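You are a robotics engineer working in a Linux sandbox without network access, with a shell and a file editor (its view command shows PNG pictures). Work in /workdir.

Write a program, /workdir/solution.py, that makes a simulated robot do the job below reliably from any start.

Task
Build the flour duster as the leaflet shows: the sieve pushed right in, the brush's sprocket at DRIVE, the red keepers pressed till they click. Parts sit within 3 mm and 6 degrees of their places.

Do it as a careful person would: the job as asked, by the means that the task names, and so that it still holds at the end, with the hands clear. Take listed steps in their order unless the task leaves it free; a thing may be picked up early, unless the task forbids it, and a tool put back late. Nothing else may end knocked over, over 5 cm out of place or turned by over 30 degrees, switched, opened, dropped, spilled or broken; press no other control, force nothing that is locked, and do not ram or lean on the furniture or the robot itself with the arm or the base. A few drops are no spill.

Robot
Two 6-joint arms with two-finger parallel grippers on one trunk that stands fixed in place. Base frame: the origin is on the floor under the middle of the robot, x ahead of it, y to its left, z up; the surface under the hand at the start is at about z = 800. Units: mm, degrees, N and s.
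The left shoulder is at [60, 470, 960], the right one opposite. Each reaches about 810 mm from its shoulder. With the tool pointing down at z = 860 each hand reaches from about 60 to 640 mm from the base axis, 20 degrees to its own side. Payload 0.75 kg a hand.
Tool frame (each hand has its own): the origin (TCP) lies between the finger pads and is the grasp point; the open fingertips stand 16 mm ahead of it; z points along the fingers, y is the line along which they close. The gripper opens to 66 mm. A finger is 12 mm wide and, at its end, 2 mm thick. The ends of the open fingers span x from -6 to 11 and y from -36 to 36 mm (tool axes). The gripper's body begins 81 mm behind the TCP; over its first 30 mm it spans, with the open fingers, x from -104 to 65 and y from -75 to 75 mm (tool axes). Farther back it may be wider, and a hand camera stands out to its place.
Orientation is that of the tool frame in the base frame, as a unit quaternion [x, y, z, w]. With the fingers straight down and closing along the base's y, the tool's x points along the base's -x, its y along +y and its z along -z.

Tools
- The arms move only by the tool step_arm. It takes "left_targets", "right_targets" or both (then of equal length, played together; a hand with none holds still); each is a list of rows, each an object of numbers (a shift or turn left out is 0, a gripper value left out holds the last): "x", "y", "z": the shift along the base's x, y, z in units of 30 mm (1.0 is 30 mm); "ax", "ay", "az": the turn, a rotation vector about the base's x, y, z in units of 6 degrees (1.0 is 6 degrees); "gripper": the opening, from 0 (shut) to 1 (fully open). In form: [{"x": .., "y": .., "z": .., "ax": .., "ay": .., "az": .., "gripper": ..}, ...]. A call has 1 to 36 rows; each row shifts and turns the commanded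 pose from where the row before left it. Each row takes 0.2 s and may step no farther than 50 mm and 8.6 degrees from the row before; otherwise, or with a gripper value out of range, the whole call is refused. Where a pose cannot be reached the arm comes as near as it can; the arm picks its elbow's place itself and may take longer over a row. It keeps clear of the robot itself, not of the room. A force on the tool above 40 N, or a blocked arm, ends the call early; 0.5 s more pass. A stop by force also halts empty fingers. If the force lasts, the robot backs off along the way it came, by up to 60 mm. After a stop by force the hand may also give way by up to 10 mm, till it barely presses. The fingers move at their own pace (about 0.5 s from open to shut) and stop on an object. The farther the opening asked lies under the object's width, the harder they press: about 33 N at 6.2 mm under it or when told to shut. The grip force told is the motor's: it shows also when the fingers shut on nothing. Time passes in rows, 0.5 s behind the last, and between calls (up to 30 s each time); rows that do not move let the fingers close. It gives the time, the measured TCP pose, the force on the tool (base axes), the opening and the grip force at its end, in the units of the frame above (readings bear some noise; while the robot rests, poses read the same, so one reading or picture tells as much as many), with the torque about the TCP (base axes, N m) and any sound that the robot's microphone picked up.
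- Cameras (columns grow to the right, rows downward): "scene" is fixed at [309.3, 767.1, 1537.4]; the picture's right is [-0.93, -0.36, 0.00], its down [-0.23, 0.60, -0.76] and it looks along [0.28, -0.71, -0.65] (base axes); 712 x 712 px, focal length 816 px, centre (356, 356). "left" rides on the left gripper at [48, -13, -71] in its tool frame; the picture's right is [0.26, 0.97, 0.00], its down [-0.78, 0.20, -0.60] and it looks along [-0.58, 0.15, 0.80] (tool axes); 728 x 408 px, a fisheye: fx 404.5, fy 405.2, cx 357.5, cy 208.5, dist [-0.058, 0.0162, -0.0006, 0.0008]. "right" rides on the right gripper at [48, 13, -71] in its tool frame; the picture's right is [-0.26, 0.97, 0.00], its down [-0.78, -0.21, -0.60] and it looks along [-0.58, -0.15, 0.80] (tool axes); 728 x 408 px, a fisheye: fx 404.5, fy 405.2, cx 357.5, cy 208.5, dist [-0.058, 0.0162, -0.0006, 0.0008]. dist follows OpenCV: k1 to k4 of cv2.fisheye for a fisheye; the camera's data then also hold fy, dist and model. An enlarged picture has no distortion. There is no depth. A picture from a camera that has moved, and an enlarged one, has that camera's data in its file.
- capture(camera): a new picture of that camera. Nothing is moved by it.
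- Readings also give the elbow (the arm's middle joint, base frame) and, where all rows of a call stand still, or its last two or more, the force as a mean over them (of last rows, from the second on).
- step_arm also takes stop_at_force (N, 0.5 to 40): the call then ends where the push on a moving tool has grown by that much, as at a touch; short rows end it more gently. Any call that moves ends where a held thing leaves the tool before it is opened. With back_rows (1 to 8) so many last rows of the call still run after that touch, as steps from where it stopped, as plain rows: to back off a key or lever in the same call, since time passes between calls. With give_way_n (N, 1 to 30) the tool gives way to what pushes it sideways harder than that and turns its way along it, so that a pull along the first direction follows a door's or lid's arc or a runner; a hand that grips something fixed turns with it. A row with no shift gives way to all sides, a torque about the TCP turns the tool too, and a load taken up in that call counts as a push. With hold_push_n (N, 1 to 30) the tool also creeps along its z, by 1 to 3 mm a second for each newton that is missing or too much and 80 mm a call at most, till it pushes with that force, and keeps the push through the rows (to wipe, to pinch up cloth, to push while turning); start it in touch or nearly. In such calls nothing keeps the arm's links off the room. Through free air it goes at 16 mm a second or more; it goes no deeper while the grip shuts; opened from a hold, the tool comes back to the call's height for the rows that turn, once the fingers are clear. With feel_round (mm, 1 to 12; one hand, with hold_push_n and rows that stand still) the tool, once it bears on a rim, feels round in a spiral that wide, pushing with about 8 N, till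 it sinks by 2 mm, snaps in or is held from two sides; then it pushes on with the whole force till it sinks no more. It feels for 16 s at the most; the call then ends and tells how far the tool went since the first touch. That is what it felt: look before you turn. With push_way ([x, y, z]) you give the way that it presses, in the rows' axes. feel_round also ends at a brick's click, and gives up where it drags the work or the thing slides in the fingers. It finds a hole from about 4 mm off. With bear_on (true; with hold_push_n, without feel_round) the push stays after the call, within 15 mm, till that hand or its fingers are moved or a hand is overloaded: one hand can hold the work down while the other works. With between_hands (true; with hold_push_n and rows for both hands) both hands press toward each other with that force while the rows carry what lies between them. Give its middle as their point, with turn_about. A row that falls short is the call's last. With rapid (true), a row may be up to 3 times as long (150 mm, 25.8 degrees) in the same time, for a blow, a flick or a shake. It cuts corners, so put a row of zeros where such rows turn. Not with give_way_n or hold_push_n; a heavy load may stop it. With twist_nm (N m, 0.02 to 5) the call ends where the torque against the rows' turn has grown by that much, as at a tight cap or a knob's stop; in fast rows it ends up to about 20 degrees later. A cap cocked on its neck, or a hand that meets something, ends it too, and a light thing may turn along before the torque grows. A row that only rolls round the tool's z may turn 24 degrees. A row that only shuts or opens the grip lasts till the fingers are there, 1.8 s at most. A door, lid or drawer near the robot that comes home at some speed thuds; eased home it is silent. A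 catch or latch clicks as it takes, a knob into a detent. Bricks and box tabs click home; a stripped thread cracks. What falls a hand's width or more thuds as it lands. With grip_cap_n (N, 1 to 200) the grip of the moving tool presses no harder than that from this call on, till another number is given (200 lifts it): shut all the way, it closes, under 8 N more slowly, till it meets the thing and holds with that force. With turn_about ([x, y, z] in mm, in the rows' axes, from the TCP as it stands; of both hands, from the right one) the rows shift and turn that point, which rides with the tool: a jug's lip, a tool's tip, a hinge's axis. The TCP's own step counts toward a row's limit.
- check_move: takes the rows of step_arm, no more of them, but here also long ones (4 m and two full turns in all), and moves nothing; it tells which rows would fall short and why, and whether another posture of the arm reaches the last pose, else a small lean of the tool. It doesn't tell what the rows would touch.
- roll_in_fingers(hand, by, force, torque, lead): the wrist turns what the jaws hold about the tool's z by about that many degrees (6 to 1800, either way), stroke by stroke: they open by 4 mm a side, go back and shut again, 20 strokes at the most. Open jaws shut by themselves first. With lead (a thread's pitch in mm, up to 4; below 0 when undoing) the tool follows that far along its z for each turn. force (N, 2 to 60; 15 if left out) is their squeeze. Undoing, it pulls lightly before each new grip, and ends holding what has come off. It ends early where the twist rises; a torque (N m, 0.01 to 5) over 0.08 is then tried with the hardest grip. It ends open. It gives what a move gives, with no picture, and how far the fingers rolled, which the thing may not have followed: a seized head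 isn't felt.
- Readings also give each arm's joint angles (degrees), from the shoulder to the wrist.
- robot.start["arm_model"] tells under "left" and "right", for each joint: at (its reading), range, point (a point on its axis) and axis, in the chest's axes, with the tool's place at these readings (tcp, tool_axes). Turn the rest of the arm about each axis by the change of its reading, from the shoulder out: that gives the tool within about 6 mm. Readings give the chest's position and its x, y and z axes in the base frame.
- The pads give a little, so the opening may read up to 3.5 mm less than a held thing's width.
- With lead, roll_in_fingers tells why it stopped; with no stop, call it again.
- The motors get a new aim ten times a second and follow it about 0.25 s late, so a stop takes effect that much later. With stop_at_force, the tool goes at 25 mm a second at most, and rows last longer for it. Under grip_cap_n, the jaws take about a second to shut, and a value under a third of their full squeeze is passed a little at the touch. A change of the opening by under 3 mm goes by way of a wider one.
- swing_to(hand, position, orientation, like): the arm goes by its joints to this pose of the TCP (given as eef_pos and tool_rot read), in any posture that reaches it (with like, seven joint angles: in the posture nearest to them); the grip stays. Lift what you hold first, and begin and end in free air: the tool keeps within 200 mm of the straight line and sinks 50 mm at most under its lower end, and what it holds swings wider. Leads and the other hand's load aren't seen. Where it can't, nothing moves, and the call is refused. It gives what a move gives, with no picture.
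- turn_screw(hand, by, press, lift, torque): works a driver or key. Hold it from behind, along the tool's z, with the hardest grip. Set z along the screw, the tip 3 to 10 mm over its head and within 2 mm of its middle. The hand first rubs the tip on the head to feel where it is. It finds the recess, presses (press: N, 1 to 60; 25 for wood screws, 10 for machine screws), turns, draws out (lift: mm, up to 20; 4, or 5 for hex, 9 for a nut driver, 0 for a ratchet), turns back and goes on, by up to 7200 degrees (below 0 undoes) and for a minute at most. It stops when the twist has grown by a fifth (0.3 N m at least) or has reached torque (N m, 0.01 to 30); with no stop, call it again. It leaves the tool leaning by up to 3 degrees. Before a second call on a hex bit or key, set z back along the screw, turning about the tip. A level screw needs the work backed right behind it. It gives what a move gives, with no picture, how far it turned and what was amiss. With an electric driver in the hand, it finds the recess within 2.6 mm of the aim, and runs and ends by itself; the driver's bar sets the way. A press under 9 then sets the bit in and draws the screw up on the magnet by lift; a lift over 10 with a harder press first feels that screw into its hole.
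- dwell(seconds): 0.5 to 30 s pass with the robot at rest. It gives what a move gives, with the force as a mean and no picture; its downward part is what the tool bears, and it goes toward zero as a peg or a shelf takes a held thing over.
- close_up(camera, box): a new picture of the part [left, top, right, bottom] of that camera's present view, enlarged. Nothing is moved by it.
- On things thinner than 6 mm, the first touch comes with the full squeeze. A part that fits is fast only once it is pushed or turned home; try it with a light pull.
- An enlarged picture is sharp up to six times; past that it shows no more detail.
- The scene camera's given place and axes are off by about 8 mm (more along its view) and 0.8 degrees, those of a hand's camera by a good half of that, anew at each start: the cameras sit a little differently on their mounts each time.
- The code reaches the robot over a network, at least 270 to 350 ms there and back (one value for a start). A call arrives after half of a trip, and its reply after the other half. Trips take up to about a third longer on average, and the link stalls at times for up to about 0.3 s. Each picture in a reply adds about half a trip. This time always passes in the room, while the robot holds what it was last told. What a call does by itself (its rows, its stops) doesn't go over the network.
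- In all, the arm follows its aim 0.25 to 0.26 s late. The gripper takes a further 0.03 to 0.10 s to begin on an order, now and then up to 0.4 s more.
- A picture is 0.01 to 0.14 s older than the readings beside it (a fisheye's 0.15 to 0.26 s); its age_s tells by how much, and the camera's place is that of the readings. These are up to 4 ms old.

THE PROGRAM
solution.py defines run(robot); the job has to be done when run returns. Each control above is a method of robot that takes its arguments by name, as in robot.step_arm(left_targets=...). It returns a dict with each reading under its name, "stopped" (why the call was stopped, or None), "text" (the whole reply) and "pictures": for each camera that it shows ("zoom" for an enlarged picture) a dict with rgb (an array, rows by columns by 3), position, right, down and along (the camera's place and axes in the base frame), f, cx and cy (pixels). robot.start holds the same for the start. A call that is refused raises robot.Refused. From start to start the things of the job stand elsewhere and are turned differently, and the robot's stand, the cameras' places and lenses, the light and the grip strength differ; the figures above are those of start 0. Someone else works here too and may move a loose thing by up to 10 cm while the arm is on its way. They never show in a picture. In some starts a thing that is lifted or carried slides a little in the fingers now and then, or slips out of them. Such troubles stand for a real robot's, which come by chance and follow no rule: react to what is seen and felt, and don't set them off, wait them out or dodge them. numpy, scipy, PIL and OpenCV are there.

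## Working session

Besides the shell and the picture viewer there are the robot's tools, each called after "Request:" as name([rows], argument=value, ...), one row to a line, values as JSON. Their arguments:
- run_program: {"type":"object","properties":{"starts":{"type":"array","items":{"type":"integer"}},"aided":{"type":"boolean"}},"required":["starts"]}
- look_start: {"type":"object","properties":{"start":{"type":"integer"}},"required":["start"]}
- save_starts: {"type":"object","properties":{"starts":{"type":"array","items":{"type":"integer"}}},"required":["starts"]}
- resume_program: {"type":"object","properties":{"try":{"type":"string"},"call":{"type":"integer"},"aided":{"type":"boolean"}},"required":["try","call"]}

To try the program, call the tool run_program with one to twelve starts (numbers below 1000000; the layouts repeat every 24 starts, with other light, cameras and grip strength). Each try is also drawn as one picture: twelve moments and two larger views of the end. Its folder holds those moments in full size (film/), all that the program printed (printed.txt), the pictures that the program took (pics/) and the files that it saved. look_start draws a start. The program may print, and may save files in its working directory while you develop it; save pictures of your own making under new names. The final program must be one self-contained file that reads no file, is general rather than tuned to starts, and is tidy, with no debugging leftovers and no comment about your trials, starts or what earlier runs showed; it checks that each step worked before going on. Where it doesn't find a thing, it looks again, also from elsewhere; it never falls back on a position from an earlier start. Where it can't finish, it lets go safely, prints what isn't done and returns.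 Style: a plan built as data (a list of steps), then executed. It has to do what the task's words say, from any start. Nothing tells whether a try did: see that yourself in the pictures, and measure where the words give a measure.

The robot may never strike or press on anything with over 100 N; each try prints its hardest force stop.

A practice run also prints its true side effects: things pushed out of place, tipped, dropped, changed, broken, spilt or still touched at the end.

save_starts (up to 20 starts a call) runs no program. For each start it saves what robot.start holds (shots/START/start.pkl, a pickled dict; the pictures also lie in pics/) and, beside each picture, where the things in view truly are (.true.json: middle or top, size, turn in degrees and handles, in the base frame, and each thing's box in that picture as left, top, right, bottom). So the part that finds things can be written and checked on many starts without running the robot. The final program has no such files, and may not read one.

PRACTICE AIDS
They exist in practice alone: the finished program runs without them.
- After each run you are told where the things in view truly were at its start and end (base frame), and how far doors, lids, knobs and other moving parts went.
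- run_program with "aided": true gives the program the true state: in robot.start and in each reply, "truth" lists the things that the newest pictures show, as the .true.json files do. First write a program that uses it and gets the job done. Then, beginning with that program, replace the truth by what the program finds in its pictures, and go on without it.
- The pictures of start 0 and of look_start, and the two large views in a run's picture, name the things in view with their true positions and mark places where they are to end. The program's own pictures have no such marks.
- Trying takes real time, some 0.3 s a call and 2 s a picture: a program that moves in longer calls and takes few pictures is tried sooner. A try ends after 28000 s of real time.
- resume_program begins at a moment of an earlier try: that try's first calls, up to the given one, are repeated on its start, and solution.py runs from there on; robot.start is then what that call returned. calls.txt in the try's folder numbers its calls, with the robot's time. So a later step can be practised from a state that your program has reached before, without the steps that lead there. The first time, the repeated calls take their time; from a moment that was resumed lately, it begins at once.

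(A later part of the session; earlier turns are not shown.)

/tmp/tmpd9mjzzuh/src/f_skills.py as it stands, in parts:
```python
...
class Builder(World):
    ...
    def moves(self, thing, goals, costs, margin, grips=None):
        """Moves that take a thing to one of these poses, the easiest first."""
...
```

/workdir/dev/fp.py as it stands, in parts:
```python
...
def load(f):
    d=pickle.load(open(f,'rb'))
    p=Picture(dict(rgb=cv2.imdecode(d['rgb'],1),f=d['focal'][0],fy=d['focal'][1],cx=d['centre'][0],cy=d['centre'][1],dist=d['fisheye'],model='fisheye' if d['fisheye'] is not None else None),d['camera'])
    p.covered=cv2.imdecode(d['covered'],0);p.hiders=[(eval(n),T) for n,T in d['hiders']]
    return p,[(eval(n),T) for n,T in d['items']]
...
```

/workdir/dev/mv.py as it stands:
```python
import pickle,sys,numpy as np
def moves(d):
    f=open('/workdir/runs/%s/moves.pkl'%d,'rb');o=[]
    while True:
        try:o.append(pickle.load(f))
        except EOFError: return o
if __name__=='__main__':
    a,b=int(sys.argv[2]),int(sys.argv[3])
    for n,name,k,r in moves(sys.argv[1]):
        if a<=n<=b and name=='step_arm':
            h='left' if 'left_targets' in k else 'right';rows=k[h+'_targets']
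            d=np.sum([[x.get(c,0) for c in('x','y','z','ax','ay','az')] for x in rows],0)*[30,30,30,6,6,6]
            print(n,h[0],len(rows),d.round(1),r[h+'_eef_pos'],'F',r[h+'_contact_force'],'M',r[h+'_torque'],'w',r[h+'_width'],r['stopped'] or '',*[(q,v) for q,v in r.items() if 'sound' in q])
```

View /workdir/v/a.png

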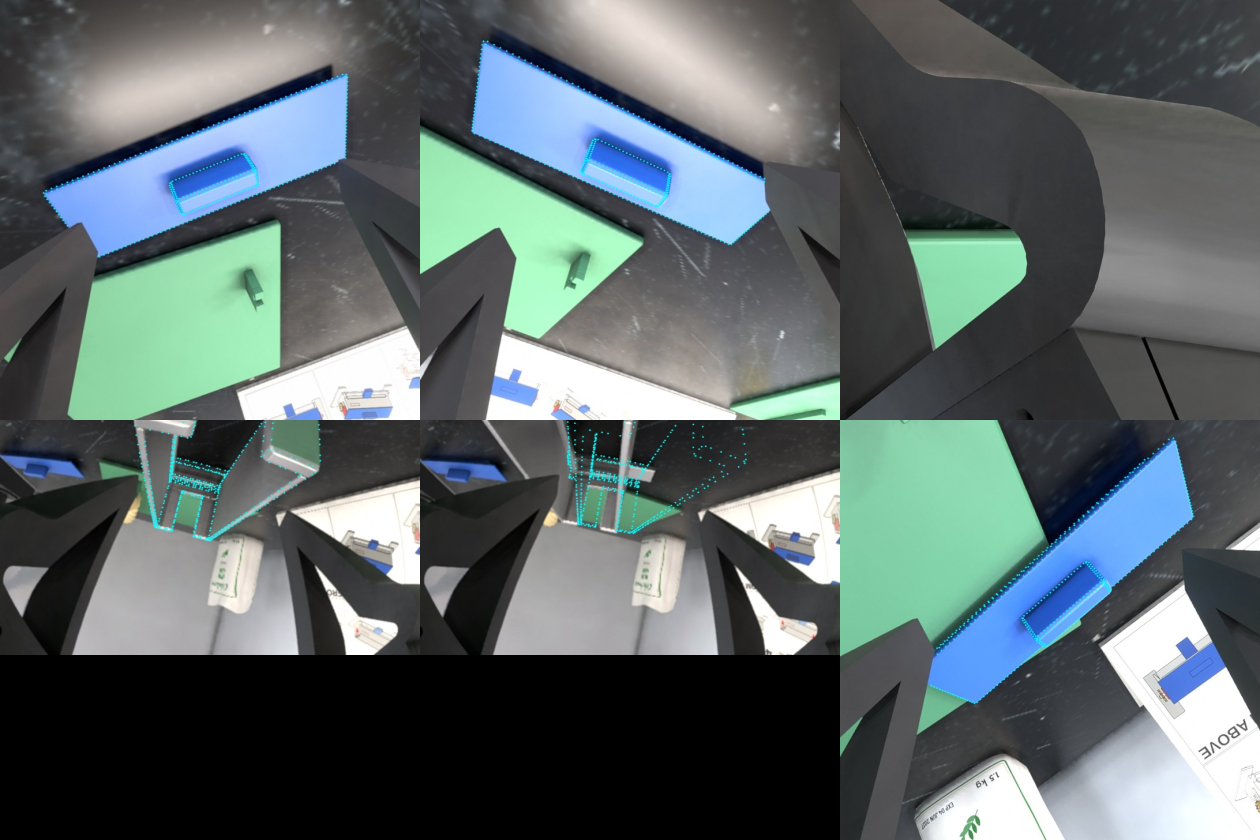

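```bash
cd /workdir; t() { awk -v a=$2 -v b=$3 '{n=substr($1,2)+0} n>=a && n<=b' runs/028_start$1/trace.txt | grep -v " ray \|trough by" | cut -c1-165; }; echo == 7; t 7 312 334;  python dev/mv.py 028_start7 322 328 | cut -c1-170; echo == 11; t 11 330 342; python dev/mv.py 028_start11 336 341 | cut -c1-170; echo == 15; t 15 305 322; python dev/mv.py 028_start15 312 316 | cut -c1-170;  t 15 344 372
```

```text
== 7
[312 745s] refine lid edges 0.43 rating 1.65 (432.9 -286.2 -0.6 y96.1 t0.4) moved 2.1 0.5 err [-4.  -1.1 -0.6] y0 tilt 0
[314 749s]   push lag [0.  0.7 0.4] F [0.9, 0.3, 3.3] w 33.9
[315 751s]   took w 13.4
[316 752s] insert lid q [ 61.  37.  66. -10.  57.  28.]
[319 764s] hold lid True 0.42 w13.4 moved [ 1.4 -0.1  0.8  0.7 -0.6  0.3] err [-4.9 -3.4 -0.9] y0 tilt 3
[321 774s] hold lid True 0.33 w13.4 moved [-3.4 -1.6  1.4 -0.3  0.8  0.8] err [-1.1 -2.5 -0.9] y-0 tilt 3
[321 774s]   fused err [-3.6 -0.4  0.8] y-0 tilt 3 trough err [-4.  -2.8 -0.5] y-1 tilt 0
[324 784s]   home_in True 3 [-0.4 -0.1  0.6] [ 0.1 -0.1  0.2]
[325 786s]   push lag [ 0.7 -1.1 -5.4] F [2.6, 4.7, 4.5] w 13.1
[326 787s] SOUND pop
[326 787s]   push lag [ 1.  -0.9 -0.7] F [-6.9, -9.6, -0.8] w 13.1
[327 788s]   push lag [-0.7 -0.2 -2. ] F [0.2, 2.8, 11.8] w 13.6
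[331 794s] INSPECT lid left 0.43 [-1.4 -0.8  0.2 -0.1  0.2 -0. ] err [-3.7 -2.  -0.2] y-1 tilt 0
[334 804s] INSPECT lid right 0.38 [-2.1 -1.2  1.7 -1.3  0.3  0.2] err [-3.8 -2.3  2.1] y0 tilt 0
[334 804s]   MISFIT [0.6 1.3] [-1.4 -0.5  0.6 -0.7  0.3  0.1]
[334 804s] PRINT put the lid on: a keeper has popped out
322 r 6 [ -3.8  -5.7 -17.5   2.1   0.7  -0.3] [376.3, 32.0, 924.8] F [0.3, 1.8, 2.5] M [-0.19, 0.03, -0.01] w 13.1 
323 r 6 [-2.3 -0.3  2.3 -0.1 -0.1  0.5] [373.2, 29.7, 922.6] F [3.8, 6.4, 2.8] M [-0.14, 0.0, -0.06] w 13.1 
324 r 6 [ 0.3  1.2  2.8  0.3 -0.1 -0.1] [373.5, 31.6, 927.2] F [2.6, 5.1, 2.1] M [-0.19, 0.04, -0.01] w 13.1 
325 r 4 [ -0.7   0.1 -13.8  -0.1  -0.1  -0.2] [373.0, 32.5, 919.3] F [2.6, 4.7, 4.5] M [-0.28, 0.32, -0.08] w 13.1 
326 r 3 [ 2.7  0.1 -2.3 -0.3 -0.  -0.2] [372.7, 32.3, 914.5] F [-6.9, -9.6, -0.8] M [0.34, -0.15, 0.02] w 13.1 
327 r 2 [-2.2 -1.3 -6.8 -0.3  0.2  0. ] [373.4, 32.5, 913.7] F [0.2, 2.8, 11.8] M [-0.31, 0.34, -0.05] w 13.6 
328 r 2 [-0.   3.7 18.4  1.6 -0.8  0.3] [373.7, 32.9, 915.0] F [1.7, 0.8, -1.7] M [-0.07, 0.18, -0.04] w 13.2 
== 11
[330 761s] insert lid q [ 62.  36.  70. -18.  49.  37.]
[333 775s] hold lid True 0.41 w13.2 moved [ 2.3 -1.7 -2.9  0.8 -0.3 -0.3] err [ 6.1 -6.2 -0.2] y-1 tilt 4
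[335 780s] hold lid True 0.37 w13.2 moved [ 0.5  0.6 -1.5 -0.1 -0.2  0.1] err [ 4.9 -6.3 -0.2] y-1 tilt 4
[335 780s]   fused err [ 5.3 -5.7 -0.5] y-1 tilt 4 trough err [ 5.8 -5.   0.2] y-1 tilt 0
[338 790s]   home_in True 3 [ 0.4  0.5 -4.3] [-0.2 -0.1  0. ]
[339 791s] SOUND pop
[339 791s]   push lag [-1.1 -2.2 -8.6] F [3.0, 4.8, 13.8] w 13.3
[340 793s]   push lag [-0.9 -2.3 -8.6] F [2.9, 4.4, 14.2] w 13.3
[342 796s] PRINT put the lid on: the lid does not go in
336 r 6 [  0.6   1.6 -31.1   2.2   2.   -0.2] [377.8, 47.0, 927.6] F [0.4, 1.9, 0.3] M [-0.02, 0.02, 0.02] w 13.2 
337 r 5 [-1.3  2.1 -1.3  0.3  0.3  0.4] [377.3, 49.1, 928.8] F [1.4, 5.3, 1.4] M [-0.21, 0.0, -0.04] w 13.2 
338 r 5 [-0.5 -0.  -2.5 -0.3  0.1 -0. ] [376.5, 49.8, 930.8] F [0.1, 1.3, 2.2] M [-0.23, 0.02, -0.07] w 13.2 
339 r 5 [ -0.3  -0.1 -18.2   0.   -0.1  -0. ] [377.6, 52.0, 921.1] F [3.0, 4.8, 13.8] M [-0.04, 0.47, 0.02] w 13.3 
340 r 3 [-2.3 -1.7 -8.5 -1.2  0.3  0.1] [377.5, 52.1, 921.1] F [2.9, 4.4, 14.2] M [0.14, 0.44, 0.1] w 13.3 
341 r 2 [ 3.2  6.  26.6  3.1 -1.6 -0.1] [377.7, 52.1, 921.1] F [1.1, 3.9, 0.7] M [0.0, -0.1, 0.0] w 13.3 
== 15
[306 719s] hold lid True 0.38 w13.0 moved [ 1.8 -1.9 -1.  -0.9 -0.2  0.3] err [ 4.8 -8.2 -0.4] y-1 tilt 3
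[308 724s] hold lid True 0.40 w13.0 moved [ 0.2 -0.  -0.5  0.1 -0.1 -0. ] err [ 3.5 -8.4  0.1] y-1 tilt 3
[308 724s]   fused err [ 3.5 -8.4 -0.3] y-1 tilt 3 trough err [ 5.2 -8.4 -0.2] y-1 tilt 0
[312 734s]   home_in True 4 [0.1 0.2 1.6] [-0.1  0.1  0.1]
[313 735s]   push lag [-0.8 -0.  -2. ] F [0.0, 0.7, 2.9] w 13.0
[314 736s] SOUND pop
[314 736s]   push lag [-1.  -1.  -3.1] F [3.4, 6.3, 11.1] w 13.0
[315 738s]   push lag [-1.  -0.9 -3. ] F [-0.3, -0.4, 7.7] w 13.0
[319 742s] INSPECT lid left 0.40 [ 2.3  0.6  0.6  1.1 -0.2  0. ] err [ 5.  -7.8  0.4] y-1 tilt 0
[322 754s] INSPECT lid right 0.40 [ 2.8 -0.3 -0.5 -1.3 -0.3  0. ] err [ 6.8 -5.1 -0.6] y-1 tilt 0
[322 754s]   MISFIT [0.4 1.9] [ 2.   0.2  0.4 -0.1 -0.2  0. ]
[322 754s] PRINT put the lid on: a keeper has popped out
312 r 5 [-2.   0.5 -4.2 -0.5  0.1 -0.2] [379.5, 38.8, 928.5] F [1.8, 4.4, 2.7] M [-0.2, 0.05, -0.04] w 13.0 
313 r 4 [ -0.6   0.2 -13.3  -0.   -0.1   0.1] [380.2, 38.9, 918.1] F [0.0, 0.7, 2.9] M [-0.11, 0.08, -0.03] w 13.0 
314 r 2 [ 0.7 -0.6 -4.   0.   0.  -0.1] [381.1, 39.9, 917.2] F [3.4, 6.3, 11.1] M [-0.1, 0.5, -0.01] w 13.0 
315 r 2 [-2.6 -1.2 -3.5 -0.5  0.5 -0.1] [381.1, 39.9, 917.1] F [-0.3, -0.4, 7.7] M [0.43, -0.12, 0.14] w 13.0 
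316 r 2 [ 3.8  4.5 17.8  1.9 -1.1  0. ] [381.1, 39.6, 917.3] F [-1.3, -2.9, -3.3] M [0.22, -0.08, 0.01] w 13.0 
[344 797s] INSPECT keeper left 0.66 [ 0.1  0.2  0.4 -0.  -0.2  0.1] err [ 6.2 -8.8  0.2] y-1 tilt 0
[344 797s]   MISFIT [0.4 0.2] [ 0.1  0.2  0.4 -0.  -0.2  0.1]
[344 797s] PRESS AGAIN
[344 797s] take keeper left w15 pad [ 0.   0.  22.5] tilt 15 q [-43.  36.  69.  -4.  60.  14.]
[346 803s] refine keeper edges 0.61 rating 1.72 (468.3 76.5 60.3 y34.1 t0.2) moved 1.1 0.5 err [ 7.3 -8.5 -0.2] y-1 tilt 0
[348 807s]   push lag [ 0.3  0.5 -0.4] F [-0.4, 1.1, 2.9] w 31.1
[349 808s] SOUND snap
[349 808s]   took w 14.1
[350 810s] SOUND pop
[351 811s] SOUND snap
[351 811s]   push lag [ 0.  -0.6 -4.4] F [-4.9, 4.3, 10.1] w 14.1
[356 820s] INSPECT keeper left 0.73 [-0.2  0.1  0.8 -0.   0.   0.5] err [ 5.5 -8.5  0.3] y-1 tilt 0
[356 820s]   MISFIT [0.8 0.3] [-0.2  0.1  0.8 -0.   0.   0.5]
[359 833s] INSPECT keeper right 0.61 [ 0.4 -0.1  0.6 -0.2 -0.  -0. ] err [ 5.3 -2.1  0.3] y-1 tilt 0
[359 833s]   MISFIT [0.6 0.4] [ 0.4 -0.1  0.6 -0.2 -0.  -0. ]
[359 833s] PRESS AGAIN
[359 833s] take keeper left w15 pad [ 0.   0.  22.5] tilt 15 q [-64.  34.  72.   2.  59.  -9.]
[362 843s] refine keeper edges 0.71 rating 1.91 (312.9 -29.9 60.8 y34.0 t0.2) moved 3.9 0.4 err [ 4.9 -5.9  0.3] y-1 tilt 0
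[364 846s]   reach 1 [-0.7  1.2 -1.4] (2,)
[365 848s]   push lag [0.3 1.6 0. ] F [-1.9, 5.5, 1.6] w 30.9
[366 849s]   reach 1 [0.6 0.8 0.1] (1.3, 2)
[367 850s]   took w 14.1
[368 852s] SOUND pop
[369 853s] SOUND snap
[369 853s]   push lag [-0.1  0.1 -5.6] F [4.6, -8.1, 9.4] w 14.1
```

```bash
cd /workdir; for r in 025_start3 025_start19 027_start1 027_start22 028_start2 028_start5 028_start11 028_start15; do echo == $r; grep -A9 "fused err.*tilt" runs/$r/trace.txt | grep -v " ray \|trough by" | tail -9 | grep "fused\|home_in\|push\|SOUND\|INSPECT" | cut -c1-150; done; python - <<'EOF'
import pickle,numpy as np
for r in '025_start3 025_start19 027_start1 027_start22 028_start2 028_start5 028_start7 028_start11 028_start15'.split():
    f=open('runs/%s/moves.pkl'%r,'rb');last={}
    try:
        while 1:
            n,name,k,rep=pickle.load(f)
            if name in('capture','close_up'):
                tr={t['name']:t for t in rep.get('truth') or []}
                if 'duster lid' in tr and 'flour duster trough' in tr: last=tr
    except EOFError: pass
    t=last['flour duster trough'];a=np.radians(t['yaw']);R=np.array([[np.cos(a),np.sin(a),0],[-np.sin(a),np.cos(a),0],[0,0,1]])
    print(r,[(k.split()[-1],(R@(np.array(v['centre'])-t['centre'])).round(1).tolist()) for k,v in last.items() if k.split()[-1] in('lid','roller','drawer') and 'box' not in k])
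print(t)
EOF
```

```text
== 025_start3
[200 470s] INSPECT keeper left 0.62 [-0.1  0.1  0.4  0.3  0.1  0. ] err [ 5.4 -1.2 -0.9] y0 tilt 0
[217 514s]   fused err [ 5.1 -0.4 -1.8] y0 tilt 3 trough err [ 4.6 -1.4 -1. ] y0 tilt 0
[219 522s]   home_in 2 [ 0.1 -0.2  1.5] [ 0.2 -0.3  0. ]
[220 523s]   push lag [-0.2  0.4 -1.5] F [0.3, 1.2, 3.1] w 13.1
[221 524s]   push lag [-0.3  0.1 -2.8] F [0.0, 1.7, 6.1] w 13.1
[222 526s]   push lag [-0.6 -0.2 -2.7] F [-4.8, -10.8, 5.4] w 13.1
[226 530s] INSPECT lid left 0.39 [ 1.2 -0.2  0.8  1.1 -0.2  0. ] err [ 4.8 -0.8 -0.3] y0 tilt 0
== 025_start19
[327 735s] INSPECT keeper left 0.66 [ 0.2 -0.6  0.2 -0.4  0.1  0.5] err [ 4.4 -0.8 -0.3] y1 tilt 0
[344 780s]   fused err [ 4.3  1.4 -0.2] y1 tilt 2 trough err [ 3.2  2.  -0.2] y0 tilt 0
[347 789s]   home_in 3 [0.5 0.4 1.7] [-0.1  0.1 -0.1]
[348 790s]   push lag [-1.2 -0.3 -6.7] F [1.1, 0.6, 2.1] w 55.1
[349 792s]   push lag [-0.8  0.3  1.5] F [0.8, -0.8, 1.8] w 55.1
[350 793s]   push lag [0.2 0.4 0. ] F [0.3, -1.8, 0.8] w 55.1
[354 798s] INSPECT lid left 0.47 [-1.3  0.8 -0.5 -1.1  0.2  0.1] err [ 2.8  0.5 -0.7] y0 tilt 0
== 027_start1
[196 478s]   push lag [-0.6  0.8 -4.7] F [-0.4, 0.3, 15.5] w 14.1
[200 484s] INSPECT keeper left 0.68 [ 0.1 -0.2  0.4 -0.2 -0.  -0.1] err [ 7.2 -2.2  0.5] y-0 tilt 0
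[218 529s]   fused err [ 5.8 -3.8 -0.1] y0 tilt 2 trough err [ 6.2 -3.3 -0.6] y-0 tilt 0
[223 542s]   home_in True 5 [-0.4  0.1  2.9] [ 0.  -0.2  0. ]
[224 544s]   push lag [-0.8  0.4  1. ] F [10.5, 9.8, 1.7] w 55.0
[225 545s]   push lag [ 0.1 -0.  -1.2] F [5.5, 5.3, -0.9] w 55.0
[229 549s] INSPECT lid left 0.42 [-0.3 -1.   1.3 -1.4  0.3  0.3] err [ 6.5 -1.5  0.5] y0 tilt 0
== 027_start22
[252 582s] INSPECT keeper left 0.63 [ 0.3 -0.4  0.2 -0.4 -0.1  0.2] err [ 2.5 -1.8  1.3] y0 tilt 0
[272 629s]   fused err [ 3.2 -0.2  1.1] y0 tilt 2 trough err [ 3.  -1.1  0.5] y-0 tilt 0
[274 636s]   home_in True 2 [-0.  -0.5 -0. ] [-0.1 -0.  -0.2]
[275 638s]   push lag [-0.1 -0.1 -1.6] F [0.4, 1.0, 5.0] w 13.2
[276 639s]   push lag [-0.5 -0.9 -3.3] F [0.0, 0.0, 7.3] w 13.2
[277 640s]   push lag [-0.5 -1.  -3.3] F [0.1, 1.6, 9.2] w 13.2
[281 645s] INSPECT lid left 0.45 [ 0.6 -0.6  0.9  1.   0.3 -0.5] err [ 3.1 -1.5  1.7] y-1 tilt 0
== 028_start2
[211 529s]   push lag [-0.7 -0.1 -3.8] F [0.7, -0.5, 10.1] w 13.9
[215 534s] INSPECT keeper left 0.70 [ 0.1  0.2  0.8  0.2 -0.2 -0.1] err [ 4.3 -0.1  0.4] y-0 tilt 0
[236 588s]   fused err [4.3 0.2 0.1] y-0 tilt 3 trough err [ 4.3  0.5 -0.4] y-0 tilt 0
[242 603s]   home_in True 6 [-0.4 -0.4  3.9] [-0.2 -0.1  0. ]
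[243 604s]   push lag [ 1.6  0.6 -2.3] F [3.0, 2.2, 2.4] w 55.1
[244 606s]   push lag [0.1 0.6 1. ] F [2.8, 2.6, 2.1] w 55.1
[248 610s] INSPECT lid left 0.45 [ 1.3  0.6 -0.5 -0.5  0.2 -0. ] err [ 5.5  0.1 -0.6] y-0 tilt 0
== 028_start5
[345 786s] INSPECT keeper left 0.62 [ 0.3 -0.9 -0.5 -0.9  0.   0.3] err [-2.8 -1.9 -1. ] y-0 tilt 0
[364 840s]   fused err [-5.3 -1.9  1.1] y-0 tilt 4 trough err [-4.5 -1.9  0.1] y-0 tilt 0
[370 854s]   home_in True 6 [-0.1 -0.4  1.1] [-0.1 -0.2  0.1]
[371 856s]   push lag [ 0.1 -0.2 -3.2] F [5.3, 4.1, 7.6] w 55.2
[372 857s]   push lag [ 0.1 -0.4 -4.5] F [3.7, 2.0, 11.0] w 55.2
[373 858s]   push lag [ 0.1 -0.5 -4.5] F [10.9, 8.8, 12.0] w 55.2
[377 863s] INSPECT lid left 0.42 [ 0.4 -0.3  0.9 -1.2  0.3 -0.3] err [-5.  -2.4  0.9] y-0 tilt 0
== 028_start11
[402 928s]   fused err [ 6.1 -3.5  2.8] y-1 tilt 1 trough err [ 6.1 -4.7  1.1] y-1 tilt 0
[411 949s]   home_in True 9 [ 0.1  0.3 -1.4] [-0.2  0.   0.1]
[412 950s]   push lag [ 0.5 -0.1 -0.6] F [1.9, 3.6, 2.9] w 13.0
[413 952s]   push lag [-0.3 -0.7 -2.2] F [1.6, 2.8, 7.7] w 13.0
[417 956s] INSPECT lid left 0.42 [-2.  -0.8  0.3 -0.1  0.3 -0.2] err [ 6.9 -5.6  1.5] y-1 tilt 0
== 028_start15
[314 736s]   push lag [-1.  -1.  -3.1] F [3.4, 6.3, 11.1] w 13.0
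[315 738s]   push lag [-1.  -0.9 -3. ] F [-0.3, -0.4, 7.7] w 13.0
[319 742s] INSPECT lid left 0.40 [ 2.3  0.6  0.6  1.1 -0.2  0. ] err [ 5.  -7.8  0.4] y-1 tilt 0
[390 902s]   fused err [ 5.2 -6.   1.7] y-1 tilt 2 trough err [ 5.  -6.9  0.4] y-1 tilt 0
[392 910s]   home_in True 2 [ 0.  -0.3 -0.7] [ 0.   0.  -0.2]
[393 912s]   push lag [ 1.2 -0.7 -4.7] F [-1.4, 0.0, 1.1] w 13.0
[394 913s]   push lag [-0.3  0.1 -2.6] F [1.5, 3.5, 7.2] w 13.0
[398 918s] INSPECT lid left 0.47 [-2.1 -0.8  0.1 -0.2  0.2  0.1] err [ 5.4 -7.5  0.4] y-1 tilt 0
025_start3 [('drawer', [-0.8, -23.8, -7.0]), ('roller', [3.6, -0.1, 12.0]), ('lid', [-0.8, 0.6, 52.0])]
025_start19 [('drawer', [0.8, -24.7, -7.0]), ('roller', [2.7, 0.7, 12.0]), ('lid', [-2.2, 0.1, 52.0])]
027_start1 [('drawer', [1.0, -23.6, -7.0]), ('roller', [4.2, 0.8, 12.0]), ('lid', [1.4, 0.3, 52.0])]
027_start22 [('drawer', [-1.8, -24.1, -7.0]), ('roller', [4.2, 0.8, 12.0]), ('lid', [-0.8, 0.6, 52.0])]
028_start2 [('drawer', [-1.8, -24.1, -7.0]), ('roller', [3.6, -0.0, 12.0]), ('lid', [2.2, -0.3, 52.0])]
028_start5 [('drawer', [-1.2, -23.8, -7.0]), ('roller', [3.6, -0.1, 12.0]), ('lid', [0.0, 0.0, 52.0])]
028_start7 [('drawer', [-0.7, -23.6, -7.0]), ('roller', [4.2, 0.5, 12.0]), ('lid', [2.0, 1.0, 52.0])]
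028_start11 [('drawer', [-0.0, -24.4, -7.0]), ('roller', [3.6, -0.1, 12.0]), ('lid', [2.2, -0.3, 52.0])]
028_start15 [('drawer', [-0.0, -24.4, -7.0]), ('roller', [3.6, -0.1, 12.0]), ('lid', [2.2, -0.3, 52.0])]
{'name': 'flour duster trough', 'centre': [384.0, 31.0, 844.0], 'size': [240.0, 120.0, 88.0], 'yaw': -145.0, 'tilt': 0, 'foot_top_z': [800.0, 888.0]}
```

```bash
cd /workdir; t() { awk -v a=$2 -v b=$3 '{n=substr($1,2)+0} n>=a && n<=b' runs/028_start$1/trace.txt | grep -v " ray \|trough by" | cut -c1-165; }; echo == 8; t 8 155 176; python dev/mv.py 028_start8 160 164 | cut -c1-170; echo == 5; t 5 136 152;  python dev/mv.py 028_start5 142 145 | cut -c1-170; echo == 10; t 10 72 91; echo == 7; grep "take \|set_down" runs/028_start7/trace.txt | cut -c1-130 | head -14
```

```text
== 8
[155 379s] spot brush right 1.96 (514.1 -322.2 34.2 y-76.1 t0.2) err [ 3.3 -1.1  1.2] y-0 tilt 11 1.2s
[155 379s] take brush right w41 pad [0. 0. 0.] tilt 23 q [   8.   34.   85.   25.   65. -107.]
[157 385s] refine brush edges 0.52 rating 1.86 (513.6 -325.3 35.3 y-76.2 t0.4) moved 3.4 0.1 err [ 2.8 -4.2  2.3] y-0 tilt 11
[159 389s]   push lag [ 0.8  1.7 -1.6] F [1.3, -1.0, 3.6] w 60.9
[160 390s]   reach 1 [ 0.7  0.8 -0.4] (1.3, 2)
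[161 392s]   took w 39.8
[162 394s] insert brush q [ 62.  45.  61. -13.  56.  33.]
[163 398s] STOPPED stopped in row 17 (right hand): the held thing left the tool; the commanded pose is now the measured one
[163 398s] PRINT lay the brush in: the right arm did not get there: stopped in row 17 (right hand): the held thing left the tool; the commanded pose is now the measu
[168 406s] spot trough left 2.03 (378.8 52.0 -0.8 y-146.0 t0.5) err [ 2.2 -0.1 -0.8] y-0 tilt 0 1.4s
[171 411s] spot brush scene 1.83 (752.6 -108.2 30.4 y-75.2 t1.1) err [-4.1 10.  10.3] y1 tilt 70 1.6s
[173 418s] spot brush right 1.89 (759.3 -118.9 22.0 y104.3 t0.1) err [0. 9. 2.] y-180 tilt 70 1.0s
[173 418s] PRINT lay the brush in: no hand can take the brush
160 r 2 [ 2.5  1.6 -1.  -0.2 -0.2  0. ] [515.1, -326.8, 848.0] F [-1.0, 0.3, 2.6] M [0.09, 0.15, 0.03] w 60.9 
161 r 1 [0 0 0 0 0 0] [514.9, -327.2, 847.1] F [-6.1, 0.0, 1.5] M [-0.02, -0.26, -0.11] w 39.8 
162 r 3 [ 2.1  0.7 33.6  0.2 -1.4  0.1] [511.8, -326.8, 863.7] F [1.7, 0.0, -7.7] M [0.08, -0.2, -0.11] w 39.8 
163 r 26 [-137.6  374.5   46.4   -8.6   -6.5  -67.5] [491.5, -120.5, 951.3] F [11.1, 6.8, 0.7] M [0.12, -0.2, 0.01] w 0.0 stopped in row 17 (right hand): the held thing l
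164 l 1 [0. 0. 0. 0. 0. 0.] [146.0, 259.7, 1070.3] F [0.0, -1.0, 1.8] M [0.14, 0.01, 0.03] w 19.8 
== 5
[137 328s] refine sieve edges 0.61 rating 1.99 (405.2 316.7 0.8 y-74.7 t0.6) moved 0.8 0.2 err [-4.9 -0.4  0.8] y0 tilt 0
[139 332s]   reach 1 [0.3 0.3 1. ] (2,)
[140 333s]   push lag [ 1.3 -0.  -0.7] F [0.3, -2.2, 4.0] w 48.1
[141 335s]   reach 1 [ 0.6  0.3 -0.1] (1.3, 2)
[142 336s]   took w 31.4
[143 337s] insert sieve q [-52.  30.  87.  -0.  62.   2.]
[144 342s] STOPPED stopped in row 17 (left hand): the held thing left the tool; the commanded pose is now the measured one
[144 342s] PRINT push the sieve in: the left arm did not get there: stopped in row 17 (left hand): the held thing left the tool; the commanded pose is now the measur
[148 347s] spot trough left 1.69 (379.9 48.1 -0.4 y-144.4 t0.1) err [-3.9 -0.8 -0.4] y-0 tilt 0 1.5s
[151 351s] spot sieve scene 2.01 (310.8 164.2 2.5 y-147.3 t0.6) err [-4.2  2.2  2.5] y-0 tilt 0 1.1s
142 l 1 [0 0 0 0 0 0] [377.5, 303.1, 819.5] F [3.2, -0.9, 8.5] M [-0.11, 0.45, -0.03] w 31.4 
143 l 3 [ 5.3 -3.7 33.  -0.9 -1.5 -0. ] [376.4, 303.1, 841.1] F [0.2, -1.1, -8.5] M [-0.11, -0.21, -0.03] w 31.4 
144 l 17 [ -83.6 -131.9    5.3    3.3    2.3  -69.5] [298.9, 168.6, 857.1] F [-0.4, 0.9, -0.4] M [0.02, -0.08, -0.01] w 0.1 stopped in row 17 (left hand): the held thing 
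145 l 1 [0. 0. 0. 0. 0. 0.] [299.0, 168.6, 857.2] F [-0.9, 1.8, -1.0] M [-0.04, -0.07, -0.04] w 0.1 
== 10
[74 210s] spot bearing left 1.99 (588.7 91.8 1.4 y-2.5 t0.5) err [6.6 5.7 1.5] y1 tilt 0 3.0s
[74 210s] move_aside 0.5s
[74 210s] take bearing left w15 pad [0.  0.  9.3] tilt 37 q [ -25.   64.   39.  -37.   66. -101.]
[76 218s] refine bearing edges 0.61 rating 2.00 (587.1 92.3 0.3 y-2.3 t0.5) moved 2.0 0.6 err [5.  6.3 0.4] y1 tilt 0
[78 222s]   reach 1 [-0.4  0.4  0.4] (2,)
[79 223s]   push lag [1.1 0.5 0. ] F [-15.9, 8.7, 3.0] w 31.2
[82 227s] PRINT seat the bearing opposite DRIVE: the fingers missed the bearing
[86 234s] spot bearing left 0.18 (556.4 86.6 -3.2 y16.0 t22.3) err [-11.9  68.8  -3.7] y21 tilt 0 3.0s
[89 241s] spot bearing scene 1.74 (649.9 33.9 5.1 y-1.2 t0.8) err [4.8 8.  5.2] y-0 tilt 0 2.6s
[91 252s] spot bearing left 2.02 (653.1 32.5 1.5 y-1.1 t0.6) err [8.  6.5 1.6] y-0 tilt 0 3.2s
[91 252s] PRINT seat the bearing opposite DRIVE: no hand can take the bearing
== 7
[40 128s] take keeper left w15 pad [ 0.   0.  22.5] tilt 8 q [-42.  32.  88.  -9.  59. -95.]
[47 144s] set_down keeper (405.0 280.0 0.0 y60.0 t0.0) q [-29.  25. 101.  -0.  62.   1.]
[56 162s] take bearing left w32 pad [0.  0.  9.3] tilt 30 q [-48.  40.  82.  -5.  28.   7.]
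[62 176s] set_down bearing (300.0 280.0 0.0 y45.0 t0.0) q [-21.  18. 124. -33.  56. 138.]
[69 191s] take trough right w62 pad [ 0.  0. 79.] tilt 8 q [  44.   43.   56.    5.   86. -141.]
[84 236s] take trough right w62 pad [40.  0. 79.] tilt 15 q [61. 33. 75. -6. 57. 23.]
[99 268s] take sieve left w3 pad [-72.   -8.8  12. ] tilt 37 q [-30.  56.  51.  35.  53. 113.]
[110 290s] set_down sieve (404.9 420.0 -0.5 y-90.0 t0.0) q [ 24.  24. 116. -38.  64. -40.]
[120 316s] take sieve left w32 pad [  0. -38.   9.] tilt 1 q [ -9.  10. 129.   1.  41.  -5.]
[147 382s] take bearing left w15 pad [0.  0.  7.5] tilt 7 q [-38.   7. 135.  -1.  31.   7.]
[176 442s] take bearing left w15 pad [0.  0.  7.5] tilt 8 q [-29.  51.  54.  -8.  73.  76.]
[197 491s] take brush right w41 pad [0. 0. 0.] tilt 23 q [  3.  38.  78.  25.  65. -98.]
[223 568s] take keeper left w15 pad [ 0.   0.  22.5] tilt 15 q [-28.  14. 121.  -1.  30.   2.]
[251 621s] take keeper left w15 pad [ 0.   0.  22.5] tilt 15 q [-29.  30.  93. -18.  53.  80.]
```

View /workdir/runs/028_start7/film.png

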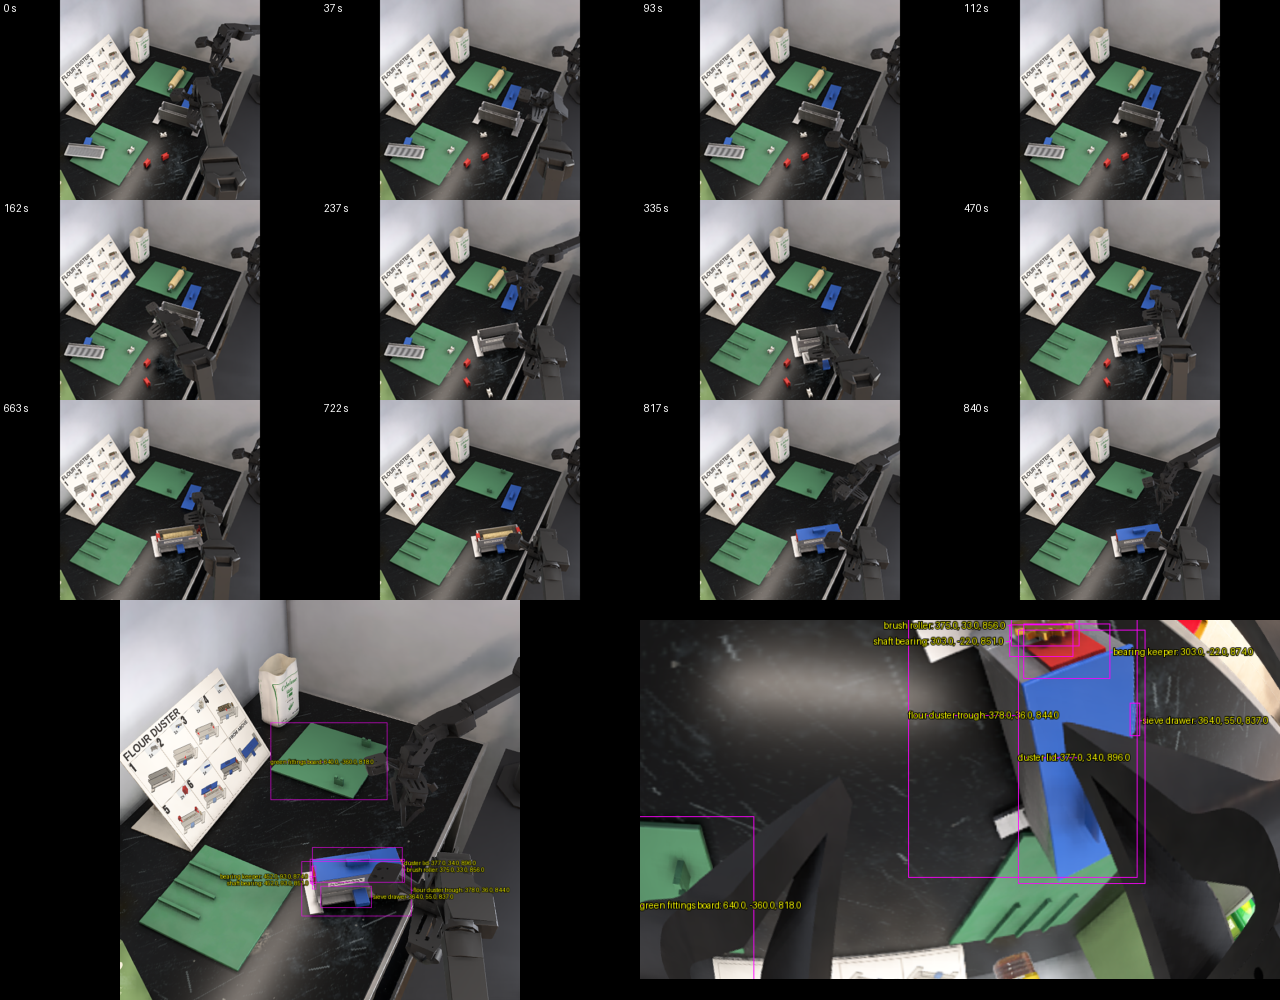

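```bash
cd /workdir; python - <<'EOF'
import pickle,glob
s=pickle.load(open(sorted(glob.glob('shots/*/start.pkl'))[0],'rb'))
for j in s['arm_model']['left']['joints'] if isinstance(s['arm_model']['left'],dict) and 'joints' in s['arm_model']['left'] else s['arm_model']['left'].items(): print(j if not isinstance(j,dict) else (j['at'],j['range']))
EOF
grep -h -A1 "set_down sieve" runs/02[578]*/trace.txt | grep -v "^--" | cut -c1-140; for r in runs/02[578]*; do awk -v r=${r##*/} '/^\[.*\] stroke/{s=$4" of "$6; to=$8" "$9" "$11} /take trough/{g=$5" "$6" "$(NF-8); sub(/.*take trough/,"",$0); g=substr($0,1,75); w=0} /took w/&&g!=""{w=1} /spot trough/&&g!=""&&w{print r,s,g,"|",to,"got",$7,$8,$10; g=""}' $r/trace.txt; done | cut -c1-190
```

```text
('at', [41.46, 10.36, 0.0, 80.06, 0.05, 90.4, 41.26])
('range', [[-175.0, 175.0], [-104.0, 70.0], [0.0, 0.0], [2.0, 178.0], [-175.0, 175.0], [-105.0, 126.0], [-175.0, 175.0]])
('point', [[60.0, 470.0, -48.0], [60.0, 470.0, 0.0], [60.0, 470.0, 0.0], [144.3, 395.5, 284.4], [294.2, 263.1, 282.9], [369.1, 196.9, 282.2], [368.0, 197.8, 177.5]])
('axis', [[0.0, 0.0, -1.0], [0.6621, 0.7494, 0.0], [0.0, 0.0, 0.0], [0.6621, 0.7494, 0.0], [-0.7494, 0.6621, 0.0073], [0.6621, 0.7494, -0.0009], [0.0113, -0.0088, 0.9999]])
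('slides', [False, False, False, False, False, False, False])
('tcp', [367.0, 198.6, 82.5])
('tool_axes', [[-0.9999, 0.0026, 0.0105], [0.0026, 1.0, 0.0088], [-0.0105, 0.0088, -0.9999]])
[99 237s] set_down sieve (335.0 -175.0 -0.5 y-135.0 t0.0) q [-73.  53.  60.  29.  36. -47.]
[101 242s] hold sieve True 0.44 w31.2 moved [ 0.5 -0.  -0.   0.1  0.3 -0.1] err [6.4 1.  0.2] y1 tilt 1
[120 259s] set_down sieve (405.0 315.0 -0.5 y-75.0 t0.0) q [-16.  37.  93. -19.  84. 156.]
[122 266s] hold sieve True 0.53 w31.4 moved [ 1.5  0.7  0.5  0.2 -0.   0.3] err [-5.6 -1.4  1.1] y0 tilt 3
[132 293s] set_down sieve (580.0 -35.0 -0.5 y-90.0 t0.0) q [-29.  64.  41. -46.  59.  80.]
[133 296s] OUT OF REACH row 11 (row 11: the arm is stretched; short by 3.0 mm and 2.0 degrees)
[137 301s] set_down sieve (580.0 -35.0 -0.5 y-90.0 t0.0) q [-29.  64.  41. -46.  59.  80.]
[138 304s] OUT OF REACH row 3 (row 3: the arm is stretched; short by 8.0 mm and 0.0 degrees)
[141 307s] set_down sieve (335.0 347.7 30.3 y99.1 t20.2) q [ -38.   18.  105.   11.   73. -140.]
[143 313s] hold sieve True 0.56 w2.6 moved [ 1.7  1.3 -1.1  0.5  0.3  0.3] err [-5.8 -2.1  0. ] y-0 tilt 17
[66 168s] set_down sieve (405.0 420.0 -0.5 y-120.0 t0.0) q [ 18.  40.  90. -28.  87. 148.]
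[67 169s] STOPPED stopped in row 1 (left hand): the held thing left the tool; the commanded pose is now the measured one
[83 202s] set_down sieve (405.0 420.0 -0.5 y-120.0 t0.0) q [ 18.  40.  90. -28.  88. 149.]
[85 210s] hold sieve True 0.55 w2.4 moved [ 0.1 -1.3  1.  -0.9  3.8 -0.8] err [ 3.6 -1.8 -1.4] y-0 tilt 3
[126 302s] set_down sieve (405.0 315.0 -0.5 y-75.0 t0.0) q [-16.  36.  93. -19.  84. 156.]
[128 310s] hold sieve True 0.50 w31.6 moved [ 1.4  1.   0.6 -0.7  0.1 -0.5] err [-6.  -1.2  0.6] y-0 tilt 3
[110 290s] set_down sieve (404.9 420.0 -0.5 y-90.0 t0.0) q [ 24.  24. 116. -38.  64. -40.]
[113 302s] hold sieve True 0.45 w2.5 moved [ 2.   1.7  3.3 -4.2 11.1 -8. ] err [ 0.7 -5.3 29.4] y6 tilt 15
[66 183s] set_down sieve (369.9 385.0 -0.5 y-90.0 t0.0) q [ 12.  12. 130. -30.  47. 125.]
[68 190s] hold sieve True 0.67 w2.6 moved [-0.6 -1.   0.2 -0.5  0.5  0.1] err [ 1.7 -0.4 -1.5] y0 tilt 4
025_start0 25 of 25  left w62 pad [40.  0. 79.] tilt 45 q [-39.  47.  61. -18.  29.  24.] | (385.0 35.0 y-146.0 got (392.0 38.2 y-146.9
025_start1 26 of 26  left w62 pad [40.  0. 79.] tilt 53 q [-52.  56.  48.  52.  48. 106.] | (385.0 50.0 y-146.0 got (380.4 47.9 y-146.2
025_start10 34 of 34  left w62 pad [-40.   0.  79.] tilt 0 q [-53.  41.  61.   0.  79. -87.] | (385.0 50.0 y-146.0 got (388.4 51.2 y-146.4
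025_start11 7 of 27  left w8 pad [-94.  20.  79.] tilt 53 q [-40.  63.  33.  43.  48. -59.] | (587.2 10.7 y-104.1 got (629.7 21.4 y-82.5
025_start11 14 of 25  left w3 pad [-35.  -29.5  79. ] tilt 53 q [-27.  58.  44. -52.  56.  78.] | (493.4 32.6 y-117.0 got (499.6 39.3 y-114.6
025_start11 12 of 12  right w62 pad [40.  0. 79.] tilt 30 q [ 45.  43.  62.  14.  47. -27.] | (385.0 50.0 y-146.0 got (381.9 53.4 y-145.6
025_start16 29 of 29  left w62 pad [40.  0. 79.] tilt 53 q [-40.  56.  48.  30.  29. -38.] | (385.0 50.0 y-146.0 got (391.9 53.0 y-145.7
025_start19 18 of 18  right w62 pad [40.  0. 79.] tilt 15 q [ 52.  39.  65. -15.  71.  73.] | (385.0 50.0 y-146.0 got (372.2 57.0 y-148.4
025_start19 2 of 2  right w62 pad [40.  0. 79.] tilt 23 q [ 66.  36.  72. -15.  54.  41.] | (385.0 50.0 y-146.0 got (380.1 55.8 y-144.1
025_start22 20 of 20  left w62 pad [40.  0. 79.] tilt 15 q [-39.  39.  66.  -1.  61.   4.] | (385.0 50.0 y-146.0 got (397.4 56.1 y-146.0
025_start22 2 of 2  right w62 pad [40.  0. 79.] tilt 23 q [ 63.  38.  69. -13.  54.  34.] | (385.0 50.0 y-146.0 got (387.6 45.5 y-146.2
025_start3 14 of 36  left w3 pad [-35.   29.5  79. ] tilt 38 q [-46.  54.  44.  35.  64. -68.] | (532.6 55.6 y-50.0 got (539.1 61.3 y-45.3
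025_start3 24 of 24  left w62 pad [-40.   0.  79.] tilt 23 q [-39.  36.  72.  -3.  50.   7.] | (385.0 50.0 y-146.0 got (384.7 47.6 y-144.9
025_start4 14 of 31  right w3 pad [ 35.  -29.5  79. ] tilt 38 q [ 25.  57.  39.  32.  63. -60.] | (510.8 -70.1 y-137.4 got (513.0 -77.1 y-139.0
025_start4 16 of 16  right w62 pad [40.  0. 79.] tilt 15 q [41. 35. 72.  0. 58. -0.] | (375.0 20.0 y-146.0 got (374.6 20.2 y-146.7
025_start5 12 of 35  right w62 pad [-40.   0.  79.] tilt 8 q [40. 36. 70. -4. 68. 32.] | (469.1 -60.4 y-41.3 got (467.5 -60.4 y-44.0
025_start5 22 of 22  left w62 pad [-40.   0.  79.] tilt 30 q [-55.  41.  66.   8.  44. -15.] | (385.0 50.0 y-146.0 got (386.3 42.9 y-139.0
025_start5 2 of 2  right w62 pad [40.  0. 79.] tilt 22 q [61. 33. 76. -9. 49. 25.] | (385.0 50.0 y-146.0 got (380.2 52.4 y-144.5
025_start7 31 of 31  right w62 pad [40.  0. 79.] tilt 8 q [  45.   41.   61.   -5.   73. -138.] | (385.0 20.0 y-146.0 got (375.7 24.1 y-138.4
025_start7 2 of 2  right w62 pad [40.  0. 79.] tilt 15 q [60. 33. 75. -6. 57. 21.] | (385.0 20.0 y-146.0 got (376.1 25.3 y-139.6
025_start7 2 of 2  right w62 pad [40.  0. 79.] tilt 15 q [61. 33. 75. -6. 58. 23.] | (385.0 20.0 y-146.0 got (382.5 19.9 y-145.7
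027_start1 28 of 28  left w62 pad [40.  0. 79.] tilt 53 q [-45.  56.  48.  49.  43. -67.] | (385.0 50.0 y-146.0 got (391.7 51.0 y-146.2
027_start22 18 of 18  left w62 pad [40.  0. 79.] tilt 15 q [-39.  39.  66.  -1.  61.   3.] | (419.1 50.0 y-146.0 got (427.1 54.6 y-146.2
028_start10 34 of 34  left w62 pad [-40.   0.  79.] tilt 0 q [-53.  40.  61.   0.  78. -87.] | (398.3 50.0 y-146.0 got (398.1 51.0 y-146.0
028_start11 7 of 26  left w8 pad [-94.  20.  79.] tilt 53 q [-40.  62.  35.  44.  47. -60.] | (585.7 10.8 y-104.7 got (632.0 15.5 y-84.7
028_start11 14 of 25  left w3 pad [-35.  -29.5  79. ] tilt 53 q [-26.  59.  41. -52.  59.  78.] | (493.8 33.5 y-117.8 got (506.3 45.2 y-114.3
028_start11 13 of 13  right w62 pad [40.  0. 79.] tilt 30 q [ 45.  45.  58.  14.  49. -27.] | (385.0 50.0 y-146.0 got (372.8 55.0 y-144.8
028_start11 2 of 2  right w62 pad [40.  0. 79.] tilt 23 q [ 65.  35.  73. -14.  52.  36.] | (385.0 50.0 y-146.0 got (376.2 56.9 y-144.8
028_start15 7 of 30  right w8 pad [94. 20. 79.] tilt 45 q [ 33.  51.  53. -31.  39.  45.] | (584.8 -60.8 y-107.1 got (597.0 -69.7 y-110.7
028_start15 23 of 23  right w62 pad [40.  0. 79.] tilt 30 q [ 29.  47.  54.  23.  57. -49.] | (400.0 20.0 y-146.0 got (390.5 26.0 y-145.8
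028_start16 27 of 27  left w62 pad [40.  0. 79.] tilt 45 q [-35.  49.  57.  15.  30. -21.] | (410.4 50.0 y-146.0 got (415.3 51.9 y-145.1
028_start2 14 of 14  right w62 pad [40.  0. 79.] tilt 30 q [47. 43. 61. -2. 46.  4.] | (385.0 50.0 y-146.0 got (381.7 52.5 y-146.1
028_start5 11 of 35  right w62 pad [-40.   0.  79.] tilt 15 q [ 42.  32.  78. -10.  58.  37.] | (475.9 -66.6 y-37.1 got (483.3 -67.8 y-35.3
028_start5 25 of 25  left w62 pad [-40.   0.  79.] tilt 30 q [-56.  46.  57.  13.  50. -27.] | (385.0 50.0 y-146.0 got (388.2 41.5 y-138.5
028_start5 2 of 2  right w62 pad [40.  0. 79.] tilt 15 q [60. 38. 68. -5. 61. 21.] | (385.0 50.0 y-146.0 got (381.7 51.8 y-144.3
028_start6 8 of 8  left w62 pad [40.  0. 79.] tilt 15 q [-54.  37.  69.  13.  65. -56.] | (432.9 50.0 y-146.0 got (438.7 45.4 y-154.2
028_start6 3 of 3  right w62 pad [40.  0. 79.] tilt 30 q [ 61.  38.  70. -23.  49.  47.] | (432.9 50.0 y-146.0 got (437.4 44.5 y-151.1
028_start6 2 of 2  right w62 pad [40.  0. 79.] tilt 23 q [ 59.  41.  63. -13.  57.  36.] | (432.9 50.0 y-146.0 got (437.1 49.4 y-147.9
028_start7 32 of 32  right w62 pad [ 0.  0. 79.] tilt 8 q [  44.   43.   56.    5.   86. -141.] | (375.0 35.0 y-146.0 got (371.4 26.1 y-139.6
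028_start7 2 of 2  right w62 pad [40.  0. 79.] tilt 15 q [61. 33. 75. -6. 57. 23.] | (375.0 35.0 y-146.0 got (374.3 33.6 y-142.2
028_start8 20 of 20  right w62 pad [40.  0. 79.] tilt 45 q [ 39.  50.  54.  20.  33. -28.] | (385.0 50.0 y-146.0 got (375.7 55.6 y-145.8
```

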